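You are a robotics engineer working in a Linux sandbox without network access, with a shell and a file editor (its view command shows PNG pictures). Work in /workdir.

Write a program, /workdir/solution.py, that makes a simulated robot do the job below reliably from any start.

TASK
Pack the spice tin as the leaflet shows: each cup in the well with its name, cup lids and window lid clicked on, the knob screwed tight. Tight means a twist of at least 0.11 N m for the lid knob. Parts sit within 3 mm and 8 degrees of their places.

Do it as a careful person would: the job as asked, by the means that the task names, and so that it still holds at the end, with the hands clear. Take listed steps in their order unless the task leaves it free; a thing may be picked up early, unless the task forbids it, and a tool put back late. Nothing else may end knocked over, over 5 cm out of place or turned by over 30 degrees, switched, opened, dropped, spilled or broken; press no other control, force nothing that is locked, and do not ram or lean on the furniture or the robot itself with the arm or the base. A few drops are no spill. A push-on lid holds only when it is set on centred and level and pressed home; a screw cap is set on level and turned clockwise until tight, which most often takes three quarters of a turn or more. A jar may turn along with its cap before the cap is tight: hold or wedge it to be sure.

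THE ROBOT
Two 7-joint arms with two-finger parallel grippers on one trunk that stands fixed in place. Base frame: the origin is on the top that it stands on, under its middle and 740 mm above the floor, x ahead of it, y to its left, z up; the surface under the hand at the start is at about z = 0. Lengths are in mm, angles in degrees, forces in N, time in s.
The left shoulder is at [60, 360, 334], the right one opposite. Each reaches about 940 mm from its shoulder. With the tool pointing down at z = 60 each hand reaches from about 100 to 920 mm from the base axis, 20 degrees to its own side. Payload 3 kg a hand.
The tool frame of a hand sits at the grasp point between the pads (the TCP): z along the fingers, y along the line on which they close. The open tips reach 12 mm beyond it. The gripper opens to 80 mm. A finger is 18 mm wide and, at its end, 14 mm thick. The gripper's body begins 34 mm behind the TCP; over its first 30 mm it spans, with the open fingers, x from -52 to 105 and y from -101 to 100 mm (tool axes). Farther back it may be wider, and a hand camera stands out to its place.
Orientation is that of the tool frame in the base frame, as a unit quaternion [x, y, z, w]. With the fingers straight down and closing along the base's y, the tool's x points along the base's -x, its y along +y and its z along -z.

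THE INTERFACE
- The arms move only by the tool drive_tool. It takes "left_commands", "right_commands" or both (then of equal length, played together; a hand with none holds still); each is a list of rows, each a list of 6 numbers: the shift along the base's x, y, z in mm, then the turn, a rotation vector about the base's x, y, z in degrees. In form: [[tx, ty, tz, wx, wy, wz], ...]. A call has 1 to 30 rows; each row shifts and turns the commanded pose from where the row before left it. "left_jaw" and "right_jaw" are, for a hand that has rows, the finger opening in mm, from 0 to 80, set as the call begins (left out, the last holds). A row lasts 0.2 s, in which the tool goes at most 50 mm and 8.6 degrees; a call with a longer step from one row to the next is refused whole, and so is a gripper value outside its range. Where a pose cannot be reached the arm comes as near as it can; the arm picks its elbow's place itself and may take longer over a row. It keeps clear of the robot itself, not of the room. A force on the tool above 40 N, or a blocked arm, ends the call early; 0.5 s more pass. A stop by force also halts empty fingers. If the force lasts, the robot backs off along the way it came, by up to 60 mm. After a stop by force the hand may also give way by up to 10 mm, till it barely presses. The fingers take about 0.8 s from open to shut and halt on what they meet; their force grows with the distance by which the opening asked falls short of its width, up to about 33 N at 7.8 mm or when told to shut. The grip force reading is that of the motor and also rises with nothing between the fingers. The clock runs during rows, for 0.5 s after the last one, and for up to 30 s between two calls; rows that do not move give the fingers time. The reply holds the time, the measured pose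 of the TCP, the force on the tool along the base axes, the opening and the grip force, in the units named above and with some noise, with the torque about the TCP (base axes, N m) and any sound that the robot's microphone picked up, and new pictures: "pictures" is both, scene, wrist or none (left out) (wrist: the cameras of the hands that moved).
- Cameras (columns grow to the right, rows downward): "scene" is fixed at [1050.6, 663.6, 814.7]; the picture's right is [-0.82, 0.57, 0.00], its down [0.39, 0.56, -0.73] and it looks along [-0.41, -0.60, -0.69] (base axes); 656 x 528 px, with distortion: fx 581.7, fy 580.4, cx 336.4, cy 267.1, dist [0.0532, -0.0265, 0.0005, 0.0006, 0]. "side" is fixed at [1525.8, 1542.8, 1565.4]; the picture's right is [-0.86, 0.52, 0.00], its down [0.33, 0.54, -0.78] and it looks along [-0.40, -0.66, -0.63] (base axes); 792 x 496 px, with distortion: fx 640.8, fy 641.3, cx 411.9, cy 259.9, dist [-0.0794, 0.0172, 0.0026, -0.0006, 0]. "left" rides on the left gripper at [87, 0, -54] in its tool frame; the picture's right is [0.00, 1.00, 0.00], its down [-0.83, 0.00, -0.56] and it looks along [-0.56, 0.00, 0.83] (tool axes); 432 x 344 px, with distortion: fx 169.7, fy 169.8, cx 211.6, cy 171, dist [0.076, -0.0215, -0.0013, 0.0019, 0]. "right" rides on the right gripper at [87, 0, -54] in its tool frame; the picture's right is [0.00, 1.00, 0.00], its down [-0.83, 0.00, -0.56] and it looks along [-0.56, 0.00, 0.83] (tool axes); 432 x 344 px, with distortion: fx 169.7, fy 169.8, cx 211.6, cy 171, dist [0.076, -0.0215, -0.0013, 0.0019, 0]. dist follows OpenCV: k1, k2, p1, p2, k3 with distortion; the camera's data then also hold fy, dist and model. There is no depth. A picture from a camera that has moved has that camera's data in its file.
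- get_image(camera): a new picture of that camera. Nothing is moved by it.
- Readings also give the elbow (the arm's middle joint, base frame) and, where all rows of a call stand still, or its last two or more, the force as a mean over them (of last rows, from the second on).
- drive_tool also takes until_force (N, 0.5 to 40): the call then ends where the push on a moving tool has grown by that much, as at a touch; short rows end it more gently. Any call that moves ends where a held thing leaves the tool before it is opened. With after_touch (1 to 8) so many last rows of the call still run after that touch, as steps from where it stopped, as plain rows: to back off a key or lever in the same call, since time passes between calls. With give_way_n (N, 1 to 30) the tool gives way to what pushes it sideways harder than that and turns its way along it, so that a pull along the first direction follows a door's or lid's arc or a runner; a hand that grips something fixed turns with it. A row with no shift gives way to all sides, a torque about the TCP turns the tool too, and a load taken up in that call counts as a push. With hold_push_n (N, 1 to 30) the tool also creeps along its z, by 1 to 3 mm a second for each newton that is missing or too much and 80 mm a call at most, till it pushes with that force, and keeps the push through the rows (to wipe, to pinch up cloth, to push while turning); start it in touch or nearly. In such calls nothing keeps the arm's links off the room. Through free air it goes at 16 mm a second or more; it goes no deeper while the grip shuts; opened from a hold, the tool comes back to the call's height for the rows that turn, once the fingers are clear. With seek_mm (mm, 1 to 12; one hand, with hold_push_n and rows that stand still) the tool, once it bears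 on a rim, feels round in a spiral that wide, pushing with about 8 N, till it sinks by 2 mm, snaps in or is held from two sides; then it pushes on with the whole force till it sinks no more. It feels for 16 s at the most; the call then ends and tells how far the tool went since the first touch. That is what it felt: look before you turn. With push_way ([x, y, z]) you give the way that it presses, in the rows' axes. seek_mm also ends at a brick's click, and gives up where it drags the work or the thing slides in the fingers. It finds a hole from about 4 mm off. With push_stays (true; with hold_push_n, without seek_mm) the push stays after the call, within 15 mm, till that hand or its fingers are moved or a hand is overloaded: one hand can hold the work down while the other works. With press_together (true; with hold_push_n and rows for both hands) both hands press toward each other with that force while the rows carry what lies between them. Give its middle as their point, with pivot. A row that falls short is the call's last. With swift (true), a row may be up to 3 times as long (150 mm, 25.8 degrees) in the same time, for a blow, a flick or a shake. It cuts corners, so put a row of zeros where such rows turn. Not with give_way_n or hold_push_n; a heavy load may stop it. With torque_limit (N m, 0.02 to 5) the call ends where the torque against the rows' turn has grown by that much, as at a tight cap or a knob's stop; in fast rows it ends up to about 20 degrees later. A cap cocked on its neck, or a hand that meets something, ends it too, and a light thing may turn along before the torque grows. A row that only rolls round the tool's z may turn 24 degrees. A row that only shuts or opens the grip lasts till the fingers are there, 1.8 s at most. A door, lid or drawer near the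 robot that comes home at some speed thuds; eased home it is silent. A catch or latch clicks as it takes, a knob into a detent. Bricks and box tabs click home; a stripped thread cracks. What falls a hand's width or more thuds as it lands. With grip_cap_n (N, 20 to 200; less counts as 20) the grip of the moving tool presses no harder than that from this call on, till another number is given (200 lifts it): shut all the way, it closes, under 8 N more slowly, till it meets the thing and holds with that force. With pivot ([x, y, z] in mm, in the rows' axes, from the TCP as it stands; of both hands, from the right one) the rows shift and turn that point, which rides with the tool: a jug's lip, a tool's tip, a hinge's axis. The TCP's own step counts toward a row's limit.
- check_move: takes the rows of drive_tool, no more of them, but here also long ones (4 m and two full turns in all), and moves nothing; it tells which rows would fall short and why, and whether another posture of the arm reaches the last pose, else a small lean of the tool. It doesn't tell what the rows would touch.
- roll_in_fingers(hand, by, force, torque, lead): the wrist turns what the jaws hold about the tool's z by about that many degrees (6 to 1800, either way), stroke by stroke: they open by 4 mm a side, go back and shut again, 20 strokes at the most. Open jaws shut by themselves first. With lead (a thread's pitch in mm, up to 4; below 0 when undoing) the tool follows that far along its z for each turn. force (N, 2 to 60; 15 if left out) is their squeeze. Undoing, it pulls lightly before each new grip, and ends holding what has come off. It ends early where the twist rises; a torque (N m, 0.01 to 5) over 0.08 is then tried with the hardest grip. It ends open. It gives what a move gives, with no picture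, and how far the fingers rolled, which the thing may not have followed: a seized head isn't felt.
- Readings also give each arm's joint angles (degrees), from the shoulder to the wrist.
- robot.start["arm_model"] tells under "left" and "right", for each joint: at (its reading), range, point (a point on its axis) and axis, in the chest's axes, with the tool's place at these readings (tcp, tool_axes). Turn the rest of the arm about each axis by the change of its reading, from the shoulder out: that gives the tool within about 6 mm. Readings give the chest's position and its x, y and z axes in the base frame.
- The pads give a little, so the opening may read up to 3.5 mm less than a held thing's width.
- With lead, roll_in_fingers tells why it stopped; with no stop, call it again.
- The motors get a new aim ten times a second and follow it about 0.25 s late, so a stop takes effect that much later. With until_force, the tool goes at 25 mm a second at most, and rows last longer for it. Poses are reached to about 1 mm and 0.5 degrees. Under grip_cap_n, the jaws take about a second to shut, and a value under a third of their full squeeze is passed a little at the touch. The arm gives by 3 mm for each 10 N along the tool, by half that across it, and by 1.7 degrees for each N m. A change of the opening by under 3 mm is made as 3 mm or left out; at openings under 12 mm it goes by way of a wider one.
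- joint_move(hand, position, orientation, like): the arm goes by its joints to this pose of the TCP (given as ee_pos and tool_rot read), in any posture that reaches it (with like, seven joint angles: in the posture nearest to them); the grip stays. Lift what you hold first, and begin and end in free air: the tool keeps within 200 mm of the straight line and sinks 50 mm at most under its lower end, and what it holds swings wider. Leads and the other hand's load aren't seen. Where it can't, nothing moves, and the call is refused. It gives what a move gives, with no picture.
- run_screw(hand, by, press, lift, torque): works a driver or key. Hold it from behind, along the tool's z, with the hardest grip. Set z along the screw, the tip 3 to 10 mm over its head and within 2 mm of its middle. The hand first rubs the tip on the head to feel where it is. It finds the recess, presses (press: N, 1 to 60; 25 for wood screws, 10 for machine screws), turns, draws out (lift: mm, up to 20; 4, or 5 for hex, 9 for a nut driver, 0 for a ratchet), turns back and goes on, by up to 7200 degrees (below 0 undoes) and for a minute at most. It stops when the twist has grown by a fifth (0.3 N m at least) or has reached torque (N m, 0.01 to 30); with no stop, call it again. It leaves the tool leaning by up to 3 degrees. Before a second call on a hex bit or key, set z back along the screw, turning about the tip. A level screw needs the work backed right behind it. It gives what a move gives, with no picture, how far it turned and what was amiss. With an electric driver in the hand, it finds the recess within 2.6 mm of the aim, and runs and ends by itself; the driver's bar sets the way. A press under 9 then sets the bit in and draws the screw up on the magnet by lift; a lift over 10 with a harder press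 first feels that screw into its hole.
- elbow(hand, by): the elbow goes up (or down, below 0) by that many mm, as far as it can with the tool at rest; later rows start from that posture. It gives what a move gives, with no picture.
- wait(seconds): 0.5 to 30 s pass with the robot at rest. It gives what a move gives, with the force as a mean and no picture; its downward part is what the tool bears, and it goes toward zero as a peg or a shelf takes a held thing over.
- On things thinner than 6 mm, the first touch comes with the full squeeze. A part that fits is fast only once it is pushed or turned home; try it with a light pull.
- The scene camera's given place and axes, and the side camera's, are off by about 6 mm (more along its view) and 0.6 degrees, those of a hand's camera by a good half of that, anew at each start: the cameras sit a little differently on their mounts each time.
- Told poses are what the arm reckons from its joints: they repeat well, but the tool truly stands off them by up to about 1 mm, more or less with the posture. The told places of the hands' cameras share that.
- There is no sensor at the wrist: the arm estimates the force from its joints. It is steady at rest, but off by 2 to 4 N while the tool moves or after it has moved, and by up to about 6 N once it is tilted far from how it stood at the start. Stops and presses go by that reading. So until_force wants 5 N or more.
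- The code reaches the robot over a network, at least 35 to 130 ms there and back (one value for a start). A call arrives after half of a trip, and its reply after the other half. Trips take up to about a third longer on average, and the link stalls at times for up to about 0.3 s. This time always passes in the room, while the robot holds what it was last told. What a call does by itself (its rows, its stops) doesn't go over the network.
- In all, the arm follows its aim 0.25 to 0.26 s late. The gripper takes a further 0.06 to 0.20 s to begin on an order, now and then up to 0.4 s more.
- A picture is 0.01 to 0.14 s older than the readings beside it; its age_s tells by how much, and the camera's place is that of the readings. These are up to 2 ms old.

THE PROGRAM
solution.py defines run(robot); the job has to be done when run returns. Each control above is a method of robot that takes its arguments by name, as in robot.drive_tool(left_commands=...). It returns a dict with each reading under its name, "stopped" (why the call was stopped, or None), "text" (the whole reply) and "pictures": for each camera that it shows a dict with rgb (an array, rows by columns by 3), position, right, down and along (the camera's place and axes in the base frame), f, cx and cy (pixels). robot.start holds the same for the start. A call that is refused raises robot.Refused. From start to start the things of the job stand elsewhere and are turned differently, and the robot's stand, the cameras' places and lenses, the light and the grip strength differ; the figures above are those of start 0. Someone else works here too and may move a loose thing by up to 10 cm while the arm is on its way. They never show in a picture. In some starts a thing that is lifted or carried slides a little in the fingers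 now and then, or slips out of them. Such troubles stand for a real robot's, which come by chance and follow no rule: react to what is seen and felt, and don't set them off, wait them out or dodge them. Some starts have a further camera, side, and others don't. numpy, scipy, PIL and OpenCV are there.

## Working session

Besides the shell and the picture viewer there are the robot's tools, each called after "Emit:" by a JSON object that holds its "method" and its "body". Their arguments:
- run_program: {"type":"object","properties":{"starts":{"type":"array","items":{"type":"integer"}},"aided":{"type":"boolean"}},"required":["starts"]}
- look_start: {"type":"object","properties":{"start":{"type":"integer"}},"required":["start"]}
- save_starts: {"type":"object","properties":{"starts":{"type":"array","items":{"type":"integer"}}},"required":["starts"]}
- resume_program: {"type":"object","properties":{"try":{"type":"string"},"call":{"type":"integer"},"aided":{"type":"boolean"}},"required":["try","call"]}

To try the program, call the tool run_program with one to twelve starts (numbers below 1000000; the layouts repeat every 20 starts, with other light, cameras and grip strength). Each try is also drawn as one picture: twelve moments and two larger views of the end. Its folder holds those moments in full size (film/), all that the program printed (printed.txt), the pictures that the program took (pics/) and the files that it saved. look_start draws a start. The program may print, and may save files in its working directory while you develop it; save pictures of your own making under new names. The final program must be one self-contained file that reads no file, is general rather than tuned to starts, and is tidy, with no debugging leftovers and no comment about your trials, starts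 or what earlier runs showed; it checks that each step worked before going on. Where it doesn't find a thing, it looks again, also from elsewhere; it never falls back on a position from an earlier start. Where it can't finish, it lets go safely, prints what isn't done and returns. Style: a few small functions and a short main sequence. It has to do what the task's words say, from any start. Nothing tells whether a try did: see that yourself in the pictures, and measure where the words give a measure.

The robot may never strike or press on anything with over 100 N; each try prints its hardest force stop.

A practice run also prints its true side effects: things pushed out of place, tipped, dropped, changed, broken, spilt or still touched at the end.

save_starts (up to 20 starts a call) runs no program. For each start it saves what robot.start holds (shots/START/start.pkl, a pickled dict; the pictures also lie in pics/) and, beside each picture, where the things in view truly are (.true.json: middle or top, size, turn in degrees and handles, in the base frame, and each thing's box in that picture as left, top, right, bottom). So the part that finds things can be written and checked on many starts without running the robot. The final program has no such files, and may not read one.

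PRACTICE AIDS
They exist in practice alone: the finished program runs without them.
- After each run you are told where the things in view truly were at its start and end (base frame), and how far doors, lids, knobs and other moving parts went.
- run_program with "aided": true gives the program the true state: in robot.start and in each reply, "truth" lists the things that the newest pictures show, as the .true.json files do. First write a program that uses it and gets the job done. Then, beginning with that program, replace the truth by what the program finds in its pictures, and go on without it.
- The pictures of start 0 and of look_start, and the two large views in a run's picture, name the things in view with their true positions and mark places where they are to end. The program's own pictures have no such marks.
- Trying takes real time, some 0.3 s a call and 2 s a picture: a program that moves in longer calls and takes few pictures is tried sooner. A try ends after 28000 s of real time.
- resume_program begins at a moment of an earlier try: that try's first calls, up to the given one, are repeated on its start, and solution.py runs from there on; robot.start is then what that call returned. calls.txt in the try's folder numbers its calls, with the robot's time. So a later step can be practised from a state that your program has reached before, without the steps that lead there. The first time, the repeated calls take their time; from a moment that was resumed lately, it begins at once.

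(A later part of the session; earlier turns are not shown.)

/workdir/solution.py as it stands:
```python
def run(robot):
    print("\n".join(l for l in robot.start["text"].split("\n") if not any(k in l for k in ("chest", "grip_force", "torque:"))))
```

```bash
cd /workdir && wc -l src/*.py && cat build.sh && cat src/a_vision.py
```

```text
  355 src/a_vision.py
   94 src/b_tin.py
  231 src/c_parts.py
  131 src/d_arm.py
  197 src/e_bench.py
  438 src/f_steps.py
 1446 total
#!/bin/sh
# dev build: ./build.sh ; final build: ./build.sh final
cd /workdir
if [ "$1" = final ]; then cat src/*.py | grep -v '#DBG' > solution.py; else cat src/*.py dev/wrap.py > solution.py; fi
python3 -m py_compile solution.py && wc -l solution.py
"""Packs the spice tin: cups, cup lids, inner lid, scoops, window lid, knob.

Lengths are in mm, angles in degrees, forces in N. A pose is a 4 x 4 matrix in the base frame; a part's
origin is the middle of its underside.
"""
from dataclasses import dataclass
from functools import cached_property

import cv2
import numpy as np
from scipy.optimize import least_squares
from scipy.spatial.transform import Rotation


class Trouble(Exception):
    """A step did not work."""


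class OutOfReach(Trouble):
    """An arm did not get to a pose."""


class Astray(Trouble):
    """A part has left the fingers and is not known to sit where it should."""

    def __init__(self, arm, thing):
        super().__init__(f"the {thing.kind.name} has gone astray")
        self.arm, self.thing = arm, thing


# ---------------------------------------------------------------- geometry

def pose(position, yaw=0.0):
    matrix = np.eye(4)
    matrix[:3, :3] = Rotation.from_euler("z", yaw, degrees=True).as_matrix()
    matrix[:len(position), 3] = position
    return matrix


def nudged(matrix, change):
    """The pose shifted by change[:3] and turned about its origin by change[3:], in base axes."""
    result = matrix.copy()
    result[:3, 3] += change[:3]
    if len(change) > 3:
        result[:3, :3] = Rotation.from_rotvec(change[3:6], degrees=True).as_matrix() @ matrix[:3, :3]
    return result


def raised(matrix, z):
    return nudged(matrix, [0, 0, z - matrix[2, 3]])


def carry(matrix, points):
    return points @ matrix[:3, :3].T + matrix[:3, 3]


def heading(vector):
    return np.degrees(np.arctan2(vector[1], vector[0]))


def yaw_of(matrix):
    return heading(matrix[:, 0])


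def tilt_of(matrix):
    return np.degrees(np.arccos(min(1.0, abs(matrix[2, 2]))))


def along(yaw):
    return np.array([np.cos(np.radians(yaw)), np.sin(np.radians(yaw))])


def wrap(angle, period=360):
    return (angle + period / 2) % period - period / 2


def apart(a, b):
    """The level distance between two poses."""
    return np.linalg.norm(a[:2, 3] - b[:2, 3])


# ---------------------------------------------------------------- outlines
# An outline has one row a point: x, y, z, the level normal that leads off the material, from which side
# it is seen (a top edge from behind, a foot from in front, a mark from any), and how it looks (any edge,
# a thin bright line, or the border of wood).

TOP, MARK, FOOT = -1, 0, 1
EDGE, BRIGHT, WOOD = 0, 1, 2


def circle(radius, z, sort=TOP, look=EDGE, middle=(0, 0)):
    """A round edge; a negative radius is the edge of a hole."""
    count = int(np.clip(3 * abs(radius), 36, 200))
    out = along(np.arange(count) * 360 / count).T
    return np.c_[out * abs(radius) + middle, np.full(count, z), out * np.sign(radius),
                 np.tile([sort, look], (count, 1))]


def line(start, end, z, sort=TOP, look=EDGE, spacing=1.5):
    """A straight edge with the material on its left."""
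    way = np.subtract(end, start, dtype=float)
    count = max(3, int(np.linalg.norm(way) / spacing))
    points = start + way * ((np.arange(count) + 0.5) / count)[:, None]
    normal = np.array([way[1], -way[0]]) / np.linalg.norm(way)
    return np.c_[points, np.tile([z, *normal, sort, look], (count, 1))]


def mirrored(outline, axis):
    twin = outline.copy()
    twin[:, [axis, axis + 3]] *= -1
    return np.vstack([outline, twin])


def moved(outline, where):
    return np.c_[carry(where, outline[:, :3]), outline[:, 3:5] @ where[:2, :2].T, outline[:, 5:]]


def drum(where, radius, height):
    """Points round an upright cylinder at a pose."""
    return carry(where, np.vstack([circle(radius, 0), circle(radius, height)])[:, :3])


# ---------------------------------------------------------------- pictures

class View:
    """A picture of a hand's camera, with the camera's place corrected by the error of its mount."""

    def __init__(self, picture, tool, opening, mount):
        self.picture, self.tool = picture, tool
        self.lens = np.array([picture["f"], picture["fy"]])
        self.middle = np.array([picture["cx"], picture["cy"]])
        self.remount(mount)
        self.rgb = picture["rgb"].astype(np.float32)
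        smooth = cv2.GaussianBlur(self.rgb, (0, 0), 0.7)
        self.slopes = [cv2.Sobel(smooth, -1, 1 - axis, axis, scale=1 / 8) for axis in (0, 1)]
        self.grey, self.yellow = smooth.mean(2), -tint(cv2.GaussianBlur(self.rgb, (0, 0), 1.2))[..., 1]
        self.grain = 1.5 * np.percentile(np.linalg.norm(self.slopes[0], axis=2), 40) + 0.3
        self.free = np.zeros(self.rgb.shape[:2], np.uint8)
        self.free[3:-40, 3:-3] = 1
        for side in (-1, 1):
            for depth, thick, half in (((13.5, -10), 15.5, 10.5), ((-8, -30), 32, 13)):
                corners = [(x, side * (opening / 2 + y), z) for x in (-half, half) for y in (-1, thick) for z in depth]
                self.hide(carry(tool, np.array(corners)))

    def remount(self, mount):
        told = Rotation.from_matrix(np.array([self.picture[axis] for axis in ("right", "down", "along")]).T)
        self.eye = self.picture["position"] + told.apply(mount[:3])
        self.axes = (told * Rotation.from_rotvec(mount[3:], degrees=True)).as_matrix()
        return self

    def hide(self, points):
        """Leaves out the part of the picture that the body around these points covers."""
        points = points[(points - self.eye) @ self.axes[:, 2] > 15]
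        if len(points):
            cv2.fillConvexPoly(self.free, cv2.convexHull(self.project(points).round().astype(np.int32)), 0)

    def project(self, points):
        seen = (points - self.eye) @ self.axes
        x, y = (seen[..., axis] / np.maximum(seen[..., 2], 1.0) for axis in (0, 1))
        k1, k2, p1, p2, k3 = self.picture["dist"]
        r2 = np.minimum(x * x + y * y, 3.2)
        gain = 1 + r2 * (k1 + r2 * (k2 + r2 * k3))
        bent = [x * gain + 2 * p1 * x * y + p2 * (r2 + 2 * x * x), y * gain + p1 * (r2 + 2 * y * y) + 2 * p2 * x * y]
        return np.clip(np.stack(bent, -1) * self.lens + self.middle, -9000, 9000)

    def shows(self, points):
        return sample(self.free, self.project(points)) > 0

    def colours(self, points):
        return sample(self.rgb, self.project(points))

    def crossing(self, points, z):
        """Where the lines of sight to the points pass the height z."""
        share = (z - points[..., 2:]) / (self.eye[2] - points[..., 2:])
        return (points + share * (self.eye - points))[..., :2]

    def ground(self, z, step):
        """A level grid at height z over the part of the table that the picture shows well."""
        height = self.eye[2] - z
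        middle = self.eye[:2] + 0.7 * height * self.axes[:2, 2]
        ticks = np.arange(-1.3 * height - 20, 1.3 * height + 20, step)
        x, y = np.meshgrid(middle[0] + ticks, middle[1] + ticks)
        return np.dstack([x, y, np.full_like(x, z)])

    @cached_property
    def table_distance(self):
        """For each pixel, how far it lies outside the bluish table top and the things amid it."""
        colour = tint(cv2.GaussianBlur(self.rgb, (0, 0), 2))
        blueness = colour[..., 1] - 0.5 * colour[..., 0]
        table = (blueness > np.percentile(blueness[self.free > 0], 75) - 0.14) & (self.free > 0)
        table = cv2.morphologyEx(table.astype(np.uint8), cv2.MORPH_OPEN, np.ones((5, 5)))
        borders = cv2.findContours(table, cv2.RETR_EXTERNAL, cv2.CHAIN_APPROX_SIMPLE)[0]
        table = cv2.drawContours(0 * table, [border for border in borders if cv2.contourArea(border) > 2000], -1, 1, -1)
        table = cv2.morphologyEx(table, cv2.MORPH_CLOSE, np.ones((15, 15)))
        return cv2.distanceTransform(1 - table, cv2.DIST_L2, 3)

    def off_table(self, points):
        """Zero where the table is seen behind a point, so that nothing tall stands there; else up to 60."""
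        return np.where(self.shows(points), np.minimum(sample(self.table_distance, self.project(points)), 60), 60)

    @cached_property
    def edge_ways(self):
        """For each pixel, the way that the edges near it run, as the cosine and sine of twice their angle."""
        du, dv = self.slopes
        weight = self.free / ((du * du + dv * dv).sum(2) + (3 * self.grain) ** 2)
        return cv2.GaussianBlur(np.dstack([(dv * dv - du * du).sum(2), -2 * (du * dv).sum(2)]) * weight[..., None], (0, 0), 1.2)

    def edginess(self, outline, places, axes):
        """For many poses at once, a rough measure of how well an outline runs along the picture's edges."""
        def turned(vectors):
            return (axes @ vectors.T).transpose(0, 2, 1).astype(np.float32)

        points, normals = turned(outline[:, :3]) + places[:, None], turned(outline[:, 3:6] * [1, 1, 0])
        pixels = self.project(points)
        run = self.project(points + turned(np.cross([0, 0, 1], outline[:, 3:6]))) - pixels
        angle = 2 * np.arctan2(run[..., 1], run[..., 0])
        seen = ((self.eye - points) * normals).sum(-1) * outline[:, 5] >= 0
        way = np.vstack([sample(self.edge_ways, part) for part in np.array_split(pixels, 4)])
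        return ((way[..., 0] * np.cos(angle) + way[..., 1] * np.sin(angle)) * seen).sum(1) / seen.sum(1)

    def slant(self, point):
        return np.linalg.norm(point[:2] - self.eye[:2]) / (self.eye[2] - point[2])


def sample(image, pixels):
    grid = np.atleast_2d(pixels).astype(np.float32)
    grid = grid.reshape(-1, grid.shape[-2], 2)
    return cv2.remap(image, grid, None, cv2.INTER_LINEAR).reshape(pixels.shape[:-1] + image.shape[2:])


def find_rings(view, radii, z, least=0.4, step=1.5):
    """The places, each with its score, where the picture shows concentric level circles of these radii."""
    grid = view.ground(z, step)
    shown = cv2.erode(view.shows(grid).astype(np.float32), np.ones((3, 3)))
    pixels = view.project(grid)
    pixels_x, pixels_y = np.gradient(pixels, axis=1), np.gradient(pixels, axis=0)
    du, dv = (sample(slope, pixels) for slope in view.slopes)
    gx, gy = (du * way[..., :1] + dv * way[..., 1:] for way in (pixels_x, pixels_y))
    sharp = (du * du + dv * dv).sum(2)
    weight = shown * sharp / (sharp + (2 * view.grain) ** 2) / ((gx * gx + gy * gy).sum(2) + 1e-6)
    ticks = np.arange(-int(max(radii) / step) - 3, int(max(radii) / step) + 4) * step
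    x, y = np.meshgrid(ticks, ticks)
    band = sum(np.exp(-((np.hypot(x, y) - radius) / step) ** 2) / radius for radius in radii)
    band, angle = band / band.sum(), 2 * np.arctan2(y, x)

    def swept(field, kernel):
        return cv2.filter2D(field.astype(np.float32), -1, kernel.astype(np.float32), borderType=cv2.BORDER_CONSTANT)

    score = swept((gx * gx - gy * gy).sum(2) * weight, band * np.cos(angle))
    score += swept(2 * (gx * gy).sum(2) * weight, band * np.sin(angle))
    score /= np.maximum(swept(shown, band), 0.8 if max(radii) < 50 else 0.45)
    peaks = (score > least) & (score == cv2.dilate(score, np.ones((17, 17))))
    return sorted(zip(score[peaks], map(tuple, grid[peaks][:, :2])), reverse=True)


def find_edges(view, points, normals, looks, reach):
    """For each outline point: the edge or line nearest to it in the picture, its direction, and if there is one."""
    pixels = view.project(points)
    run, out = (view.project(points + way) - pixels for way in (np.cross([0, 0, 0.2], normals), normals))
    across = np.c_[run[:, 1], -run[:, 0]] / (np.linalg.norm(run, axis=1)[:, None] + 1e-9)
    across *= np.where((out * across).sum(1) < 0, -1, 1)[:, None]
    spread = np.maximum(reach * (out * across).sum(1), 0.8)
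    ticks = np.linspace(-2.5, 2.5, 41)
    probes = pixels[:, None] + across[:, None] * (spread[:, None] * ticks)[..., None]

    def profile(image, shift=0.0):
        return sample(image, probes + shift * across[:, None])

    (du, dv), nu, nv = map(profile, view.slopes), across[:, None, :1], across[:, None, 1:]
    step = np.sqrt(np.maximum(((du * nu + dv * nv) ** 2 - (du * nv - dv * nu) ** 2).sum(2), 0))
    inner, middle, outer = (profile(view.grey, shift) for shift in (-2.5, 0, 2.5))
    ridge = (middle - (inner + outer) / 2) * (middle > np.maximum(inner, outer))
    strength = cv2.GaussianBlur(np.where(looks[:, None] == BRIGHT, ridge, step), (7, 1), 1.2)
    inner, outer = (profile(view.yellow, shift) for shift in (-3, 3))
    likely = (strength > 1.7 * view.grain) & ((looks[:, None] != WOOD) | (inner > np.maximum(outer + 0.08, 0.2)))
    likely &= (strength >= np.roll(strength, 1, 1)) & (strength > np.roll(strength, -1, 1))
    merit = (likely * np.sqrt(strength) * np.exp(-ticks ** 2 / 2))[:, 1:-1]
    rows, best = np.arange(len(points)), merit.argmax(1) + 1
    before, peak, after = (strength[rows, best + offset] for offset in (-1, 0, 1))
    fine = np.clip((before - after) / (2 * (before - 2 * peak + after) - 1e-9), -0.5, 0.5)
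    return pixels + across * (spread * (ticks[best] + fine / 8))[:, None], across, merit.max(1) > 0


def in_sight(view, outline, where):
    """The points of an outline at a pose that this view shows as clean edges."""
    points, normals = carry(where, outline[:, :3]), outline[:, 3:5] @ where[:3, :2].T
    toward = view.eye - points
    facing = (toward * normals).sum(1) / np.abs(toward @ where[:3, 2])
    keep = view.shows(points) & (facing * outline[:, 5] > -0.04)
    return outline[keep], points[keep], normals[keep]


def adjust(scene, spreads, reaches):
    """Finds the changes for which the outlines of scene(changes) lie on the edges of their pictures.

    scene gives a list of (view, outline, pose); spreads say how large each change may well be.
    Returns the changes and the share of the outlines' points that met an edge.
    """
    spreads, change, quality = np.array(spreads, float), np.zeros(len(spreads)), 0.0
    for reach in reaches:
        marks, count = [], 0
        for view, outline, where in scene(change):
            least = len(outline) / 4
            outline, points, normals = in_sight(view, outline, where)
            count += max(len(points), least)
            pixels, across, found = find_edges(view, points, normals, outline[:, 6], reach) if len(points) else [points] * 3
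            marks.append([values[found] for values in (outline[:, :3], pixels, across)] if len(points) else None)
        if sum(len(mark[0]) for mark in marks if mark) < 12:
            return change, 0.0

        def misses(scaled):
            return np.concatenate([((view.project(carry(where, mark[0])) - mark[1]) * mark[2]).sum(1)
                                   for (view, _, where), mark in zip(scene(scaled * spreads), marks) if mark])

        def robust(scaled):
            miss, soft = misses(scaled), max(0.35, 0.5 * reach)
            return np.r_[np.sign(miss) * soft * np.sqrt(np.log1p((miss / soft) ** 2)), 0.7 * scaled]

        scaled = least_squares(robust, change / spreads, method="lm", xtol=1e-4, ftol=1e-4).x
        change, quality = scaled * spreads, (np.abs(misses(scaled)) < 0.8).sum() / count
    return change, quality


def fit(views, outline, guess, spreads=(5, 5, 0, 0, 0, 0), reaches=(2, 1.2, 0.8, 0.8)):
    """The pose near guess at which the outline lies on the pictures' edges, and how well it does.

    spreads say how far it may well be shifted along its own axes and turned about them.
    """
    loose = np.nonzero(spreads)[0]

    def changed(change):
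        full = np.zeros(6)
        full[loose] = change
        return guess @ nudged(np.eye(4), full)

    change, quality = adjust(lambda change: [(view, outline, changed(change)) for view in views],
                             np.take(spreads, loose), reaches)
    return changed(change), quality


def around(guess, shift):
    return [guess] + [guess @ pose(shift * along(way)) for way in (0, 90, 180, 270)]


def best_fit(views, outlines, guesses, *how):
    """The best fit of any of the outlines from any of the guesses; a later one must be clearly better."""
    fits = [fit(views, outline, guess, *how) for guess in guesses for outline in outlines]
    most = max(quality for _, quality in fits)
    return next(result for result in fits if result[1] > most - 0.04)


def tint(rgb):
    """Red and blue against green, and a fifth of the brightness, as logarithms."""
    logs = np.log(rgb + 4.0) - np.log(132)
    return np.stack([logs[..., 0] - logs[..., 1], logs[..., 2] - logs[..., 1], logs.mean(-1) / 5], -1)
```

```bash
cd /workdir && cat src/b_tin.py src/c_parts.py
```

```text
# ---------------------------------------------------------------- the tin

SPICES = {"turmeric": (0.29, -1.10, -0.08), "chilli": (0.87, -0.18, -0.18), "mint": (-0.21, -0.52, -0.14),
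          "cumin": (0.30, -0.36, -0.14), "salt": (0.02, -0.03, 0.04), "mustard": (0.07, -0.05, -0.24),
          "rock salt": (0.33, -0.05, -0.08)}
WELLS = dict(zip(SPICES, [np.zeros(2)] + [66 * along(60 * place) for place in range(6)]))
TIN_RADIUS, TIN_RIM, TIN_LEDGE, TIN_FLOOR, WELL_TOP = 107.0, 82.0, 58.0, 4.0, 12.0
TIN_OUTLINE = circle(105.2, TIN_RIM, MARK, BRIGHT)


def well_pose(tin, name, z=TIN_FLOOR):
    return tin @ pose([*WELLS[name], z])


def seen_inside(view, tin, outline):
    """The part of an outline in the tin that its wall does not hide."""
    passing = view.crossing(carry(tin, outline[:, :3]), TIN_RIM)
    return outline[np.linalg.norm(passing - tin[:2, 3], axis=1) < TIN_RADIUS - 4]


def label_outline(view, tin, filled=()):
    """The edges of the labels, but for what the wells' rings and the cups hide."""
    labels = np.vstack([circle(24.8, TIN_FLOOR, MARK, EDGE, middle) for middle in WELLS.values()])
    points = carry(tin, labels[:, :3])

    def off_wells(z, names):
        return np.array([np.linalg.norm(view.crossing(points, z) - well_pose(tin, name)[:2, 3], axis=1)
                         for name in names]).reshape(-1, len(points)).min(0, initial=99)

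    clear = (off_wells(WELL_TOP + 1, SPICES) < 26.5) & (off_wells(20, filled) > 28) & (off_wells(40, filled) > 28)
    return seen_inside(view, tin, labels[clear])


def find_open_tin(view, filled=(), step=2.0):
    """The pose at which the colours of the labels, or of the cups on them, are seen best, or None."""
    grid, margin = view.ground(TIN_FLOOR, step), 34
    ticks = np.arange(-13, 14) * step
    disc = (np.hypot(*np.meshgrid(ticks, ticks)) < 24).astype(np.float32)
    likeness = {}
    for name, colour in SPICES.items():
        points = grid + [0, 0, 30 * (name in filled)]
        miss = np.linalg.norm(tint(view.colours(points)) - colour, axis=-1)
        alike = (np.exp(-(miss / 0.25) ** 2) * view.shows(points)).astype(np.float32)
        likeness[name] = np.pad(cv2.filter2D(alike, -1, disc / disc.sum()), margin)
    size, best = len(grid), (1.8, None)
    for yaw in range(0, 360, 3):
        match = 0
        for name in SPICES:
            column, row = np.round(well_pose(pose([0, 0], yaw), name)[:2, 3] / step).astype(int) + margin
            match = match + likeness[name][row:row + size, column:column + size]
        if match.max() > best[0]:
            best = match.max(), pose(grid.reshape(-1, 3)[match.argmax(), :2], yaw)
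    return best[1]


def sight_labels(view):
    """The pose of the empty tin as a camera with an unknown error sees it, or None."""
    tin = find_open_tin(view)
    if tin is None:
        return None
    ray = (view.eye - tin[:3, 3]) / view.eye[2]
    guesses = [nudged(tin, ray * rise) for rise in (0, -4.5, 4.5, -9, 9)]
    tin, quality = best_fit([view], [label_outline(view, tin)], guesses, (5, 5, 4, 0, 0, 4), (2, 1.5, 1, 1))
    return tin if quality > 0.7 else None


def calibrate(views):
    """The error of a camera's mount and the tin's pose, from views of the empty tin from several sides."""
    middles = np.array([[*middle, TIN_FLOOR] for middle in WELLS.values()])
    sightings = [(view, tin, view.project(carry(tin, middles)))
                 for view in views if (tin := sight_labels(view)) is not None]
    if len(sightings) < 3:
        raise Trouble("the tin's labels were not seen from enough sides")
    first = pose(sightings[0][1][:2, 3], yaw_of(sightings[0][1]))
    spreads = np.array([4, 4, 4, 0.4, 0.4, 0.4, 20, 20, 5])

    def tin_at(values):
        return nudged(first, [values[6], values[7], 0, 0, 0, values[8]])

    def misses(values):
        return np.concatenate([(view.remount(values[:6]).project(carry(tin_at(values), middles)) - pixels).ravel()
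                               for view, _, pixels in sightings] + [values / spreads])

    rough = least_squares(misses, np.zeros(9), loss="soft_l1").x
    labels = [label_outline(view.remount(rough[:6]), tin_at(rough)) for view, _, _ in sightings]
    change, quality = adjust(lambda change: [(view.remount((rough + change)[:6]), outline, tin_at(rough + change))
                                             for (view, _, _), outline in zip(sightings, labels)],
                             spreads, (1.5, 1, 0.8, 0.8))
    if quality < 0.6:
        raise Trouble("the views of the tin do not agree")
    trace('calibrated', (rough + change)[:6], quality, len(sightings))  #DBG
    return (rough + change)[:6], tin_at(rough + change)


# ---------------------------------------------------------------- the loose parts

@dataclass(eq=False)
class Kind:
    name: str
    outlines: list  # the ways it may look; the last one is how it looks between the fingers
    rings: tuple    # the radii of the circles that it is found by, and their height
    body: list      # the upright cylinders that it fills: x, y, radius, height
    grip: tuple     # where the TCP takes it, in its own axes
    width: float    # what the hand reads when it holds it
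    opening: float  # the opening with which the hand comes
    hover: float    # the height of the TCP from which it and its place are looked at
    round: bool = True

    @property
    def tops(self):
        """The ways it may look in the tin, where a well hides the foot of a cup."""
        return CUP_RIMS if self is CUP else self.outlines

    @property
    def radius(self):
        return max(np.hypot(x, y) + radius for x, y, radius, _ in self.body)

    @property
    def height(self):
        return max(height for *_, height in self.body)


CRADLE_OFFSET, INNER_PLATE, CUP_LID_SEAT, WINDOW_SEAT = 48.0, 4.0, 30.3, 72.0
KNOB_HEAD, KNOB_START, KNOB_THREAD, KNOB_PITCH, KNOB_TWIST = 17.7, 30.7, 1400.0, 1.0, 0.2
BODY_OVER_RIM = 49.5

CUP_RIMS = [np.vstack([circle(25, 35.7, TOP, BRIGHT), circle(25, 33, FOOT, BRIGHT)]),
            np.vstack([circle(-24.2, 35.6, MARK), circle(25.7, 35), circle(25.9, 30.3, FOOT)])]
CRADLE = mirrored(mirrored(np.vstack([
    line((42.8, 0), (42.8, 13), 8.9), line((42, 13.45), (16, 13.45), 8.9),
    line((16, 10.6), (39, 10.6), 8.9), line((39.9, 10), (39.9, 0), 8.9)]), 0), 1)
CRADLES = mirrored(moved(CRADLE, pose([0, CRADLE_OFFSET])), 1)
CRADLE_ENDS = [(x, side * CRADLE_OFFSET, 14, 9) for x in (-30, 30) for side in (-1, 1)]
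SCOOP_OUTLINE = mirrored(np.vstack([
    line((36.9, 0), (36.9, 4), 12.3, TOP, WOOD, 0.4), line((37.6, 0), (37.6, 4), 1.2, FOOT, WOOD, 0.4),
    line((34, 5.7), (-3, 5.7), 10.6, TOP, WOOD), line((34, 5.9), (-3, 5.9), 2, FOOT, WOOD),
    line((-10, 8.8), (-33, 8.8), 9.5, TOP, WOOD), line((-12, 8.9), (-30, 8.9), 2.4, FOOT, WOOD),
    line((-37.9, 3.5), (-37.9, 0), 2.7, MARK, WOOD, 0.4),
    line((-33, 6.9), (-16, 6.9), 12.8), line((-11.3, 4), (-11.3, 0), 13, FOOT, EDGE, 0.8)]), 1)

KNOB_PIECES = [np.vstack([circle(radius, z) for radius, z in piece])[:, :3] for piece in
               ([(8.5, 0), (8.5, 11)], [(8.5, 11), (14.6, 13.7), (14.6, 21.7)])]

CUP = Kind("cup", [np.vstack([rim, circle(26.2, 4, FOOT)]) for rim in CUP_RIMS],
           ((25.8, 23.8), 34), [(0, 0, 26, 36)], (0, 0, 40.5), 51, 68, 135)
CUP_LID = Kind("cup lid", [np.vstack([circle(26.2, 9, MARK), circle(-20.3, 9, MARK), circle(6.4, 19.3)])],
               ((26.2, 20.3), 9), [(0, 0, 26, 9), (0, 0, 7, 20)], (0, 0, 23), 12.5, 30, 135)
INNER_LID = Kind("inner lid", [np.vstack([circle(102.8, 4.2), circle(-95.9, 4.2, MARK), CRADLES])],
                 ((102.8, 95.9), 4), [(0, 0, 103, 5), (0, 0, 9, 19), *CRADLE_ENDS], (0, 0, 18.5), 16.8, 36, 145, round=False)
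SCOOP = Kind("scoop", [SCOOP_OUTLINE], None,
             [(x, 0, 10, 13) for x in (-29, -15, 0, 15, 29)], (4.5, 0, 14.5), 10.9, 30, 125, round=False)
WINDOW_LID = Kind("window lid", [np.vstack([circle(107.7, 14.7), circle(-84.7, 14.7, MARK)])],
                  ((107.7, 84.7), 14.7), [(0, 0, 108, 15), (0, 0, 10, 40)], (0, 0, 29), 19.1, 40, 155)
KNOB = Kind("knob", [np.vstack([circle(14.6, 21.7), circle(14.6, 13.7, FOOT)])],
            ((14.6,), 20), [(0, 0, 15, 24)], (0, 0, 22), 28.4, 48, 155)
KINDS = CUP, CUP_LID, INNER_LID, SCOOP, WINDOW_LID, KNOB
LOOSE_FITS = CUP, INNER_LID, SCOOP


@dataclass(eq=False)
class Thing:
    kind: Kind
    name: str
    pose: np.ndarray
    score: float = 1.0


def cradles_yaw(view, lid):
    """The inner lid's pose, turned to where its red cradles are seen."""
    walls = np.c_[CRADLES[:, :2] - 1.5 * CRADLES[:, 3:5], CRADLES[:, 2]]
    points = np.array([carry(lid @ pose([0, 0], yaw), walls) for yaw in range(180)])
    redness = np.clip(tint(view.colours(points))[..., 0], 0, 0.6) * view.shows(points)
    return lid @ pose([0, 0], redness.mean(1).argmax())


def find_scoops(view, z=0):
    """The poses of slim wooden things of a scoop's length; x leads from the bowl to the handle."""
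    grid = view.ground(z + 8, 1.0)
    colour = tint(view.colours(grid))
    wood = (colour[..., 0] - colour[..., 1] > 0.38) & (colour[..., 1] < -0.15) & view.shows(grid)
    count, blobs, stats, _ = cv2.connectedComponentsWithStats(wood.astype(np.uint8))
    for blob in range(1, count):
        if 600 < stats[blob, cv2.CC_STAT_AREA] < 2400:
            points = grid[blobs == blob][:, :2]
            way = np.linalg.svd(points - points.mean(0), full_matrices=False)[2]
            length, width = ((points - points.mean(0)) @ way.T).T
            if 66 < np.ptp(length) < 92 and np.ptp(width) < 34:
                middle = (length.min() + length.max()) / 2
                ends = [width[(np.abs(length - middle - side * 20) < 10)].std() for side in (-1, 1)]
                yield pose([*(points.mean(0) + middle * way[0]), z], heading(way[0] * np.sign(ends[0] - ends[1])))


def candidates(view, kind):
    """Rough poses on the table, each with a score, at which a thing of this kind may stand."""
    if kind is SCOOP:
        return [(0.9, guess) for guess in find_scoops(view)]
    found = [(score, pose(middle)) for score, middle in find_rings(view, *kind.rings, least=0.5)[:12]]
    return [(score, cradles_yaw(view, guess)) for score, guess in found] if kind is INNER_LID else found


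def colour_of(view, where, radius, z):
    return np.median(tint(view.colours(drum(where @ pose([0, 0, z]), radius, 0))), 0)


def spice_of(view, cup):
    colour = colour_of(view, cup, 9, 33)
    return min(SPICES, key=lambda name: np.linalg.norm(colour - SPICES[name]))


def is_dark(view, knob):
    return colour_of(view, knob, 8, 22)[2] < colour_of(view, knob, 32, 0)[2] - 0.07


def distinct(things):
    """Of things that overlap, the one seen best."""
    kept = []
    for thing in sorted(things, key=lambda thing: -thing.score - 0.2 * (thing.kind is not KNOB)):
        reaches = [10 if item.kind is SCOOP else 0.8 * item.kind.radius for item in [thing] + kept]
        if all(apart(thing.pose, other.pose) > reaches[0] + reach for other, reach in zip(kept, reaches[1:])):
            kept.append(thing)
    return kept


def locate(view, kind, guess, outlines=None):
    """The level pose near guess at which the picture shows a part, and how well it does."""
    guesses = [guess @ pose([shift, 0]) for shift in ((0, -4, 4) if kind is SCOOP else (0,))]
    return best_fit([view], outlines or kind.outlines, guesses, (4, 4, 0, 0, 0, 4 * (not kind.round)))


def locate_freely(views, kind, guesses):
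    """The pose near the guesses, at any height and tilt, at which several pictures show a part."""
    return best_fit(views, kind.tops, guesses, (4, 4, 4, 6, 6, 4 * (not kind.round)))


def search(views, kind, near, others, count=60000):
    """Looks for a part that has fallen near a pose and may lie aslant; the parts at the other poses are not it."""
    random = np.random.default_rng(0)
    outline = kind.tops[-1][::len(kind.tops[-1]) // 40]

    def best_of(places, turns, keep):
        distance = np.linalg.norm(places[:, None] - np.reshape([other[:3, 3] for other in others], (-1, 3)), axis=-1)
        upright = turns.as_matrix()[:, 2, 2]
        lowest = places[:, 2] - (kind is not SCOOP) * 0.8 * kind.radius * np.sqrt(np.maximum(1 - upright ** 2, 0))
        possible = (distance.min(1, initial=99) > 14) & (lowest > -3) & (upright > 0.7)
        places, turns = places[possible], turns[possible]
        order = np.argsort(-sum(view.edginess(outline, places, turns.as_matrix()) for view in views))[:keep]
        return places[order], turns[order]

    def drawn():
        places = np.c_[random.normal(near[:2, 3], 35, (count, 2)), random.uniform(-2, 95, count)]
        tipping = np.c_[random.normal(0, 1, (count, 2)) * random.choice([2, 8, 18], (count, 1)), np.zeros(count)]
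        spin = Rotation.from_euler("z", random.uniform(0, 360, count), degrees=True)
        return places, Rotation.from_rotvec(tipping, degrees=True) * spin

    found = [near]
    for _ in range(8):
        places, turns = best_of(*drawn(), 150)
        for spread in (4, 3, 2, 1.5, 1, 0.7):
            picks = np.arange(40 * len(places)) % len(places)
            shakes = random.normal(0, spread, (len(picks), 6)) * (np.arange(len(picks)) >= len(places))[:, None]
            twists = Rotation.from_rotvec(shakes[:, 3:] / kind.radius)
            places, turns = best_of(places[picks] + shakes[:, :3], twists * turns[picks], 100)
        found.append(nudged(pose(places[0]), [0, 0, 0, *turns[0].as_rotvec(degrees=True)]))
    return locate_freely(views, kind, found)


def dark_patches(view, z):
    """The dark patches of a knob's size that the picture shows at a height, each as its level points."""
    grid = view.ground(z, 1.0)
    grey = view.colours(grid).mean(-1)
    dark = (grey < 0.6 * cv2.medianBlur(grey.astype(np.uint8), 81)) & view.shows(grid)
    count, blobs, stats, _ = cv2.connectedComponentsWithStats(dark.astype(np.uint8))
    return [grid[blobs == blob][:, :2] for blob in range(1, count)
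            if stats[blob, cv2.CC_STAT_AREA] > 400 and stats[blob, 2:4].max() < 46]


def fallen_knob(views, spot):
    """The pose of a knob that rests at a spot on its foot, side or head, and how well its shape fits the pictures."""
    level, corner = spot[2] + KNOB.height / 2, spot[:2] - 60

    def filled(pieces):
        mask = np.zeros((120, 120), np.uint8)
        for piece in pieces:
            cv2.fillPoly(mask, [(8 * (piece - corner)).astype(np.int32)], 1, shift=3)
        return mask

    def shape(view, where):
        return filled(cv2.convexHull(view.crossing(carry(where, piece), level).astype(np.float32)) for piece in KNOB_PIECES)

    seen = []
    for view in views:
        for patch in dark_patches(view, level):
            if np.linalg.norm(patch.mean(0) - spot[:2]) < 30:
                mask = np.zeros((120, 120), np.uint8)
                mask[tuple((patch - corner).round().astype(int).T[::-1])] = 1
                seen.append((view, filled(border + corner for border in cv2.findContours(mask, cv2.RETR_EXTERNAL, 1)[0])))
    best = (None, 0.0)
    for tilt, yaw in [(0, 0), (180, 0)] + [(tilt, yaw) for tilt in (66, 90) for yaw in range(0, 360, 5)] if len(seen) > 1 else []:
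        where = pose(spot, yaw) @ nudged(np.eye(4), [0, 0, 0, 0, tilt, 0]) @ pose([0, 0, -KNOB_HEAD])
        where[2, 3] += spot[2] - carry(where, np.vstack(KNOB_PIECES))[:, 2].min()
        for _ in range(2):
            shifts = [np.argwhere(mask).mean(0) - np.argwhere(shape(view, where)).mean(0) for view, mask in seen]
            where[:2, 3] += np.mean(shifts, 0)[::-1]
        overlap = np.mean([(mask & shape(view, where)).sum() / (mask | shape(view, where)).sum() for view, mask in seen])
        best = max(best, (where, overlap), key=lambda result: result[1])
        trace('k', tilt, yaw, overlap)  #DBG
    return best


def find_things(view, known=()):
    """The loose parts that stand on the table in a picture; the known ones are tried at their places, too."""
    things = []
    for kind in KINDS:
        for score, guess in candidates(view, kind) + [(0.7, thing.pose) for thing in known if thing.kind is kind]:
            slant = view.slant(guess[:3, 3])
            on_table = (view.off_table(drum(guess, kind.radius + 8, 0)) == 0).mean() > 0.25
            if slant > 1.15 or not on_table or kind is KNOB and not is_dark(view, guess):
                continue
            where, quality = locate(view, kind, guess)
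            if quality > 0.5 and score + quality > 1.25:
                name = spice_of(view, where) if kind is CUP else kind.name
                things.append(Thing(kind, name, where, (score + quality) / 2 - 0.1 * slant))
    return distinct(things)
```

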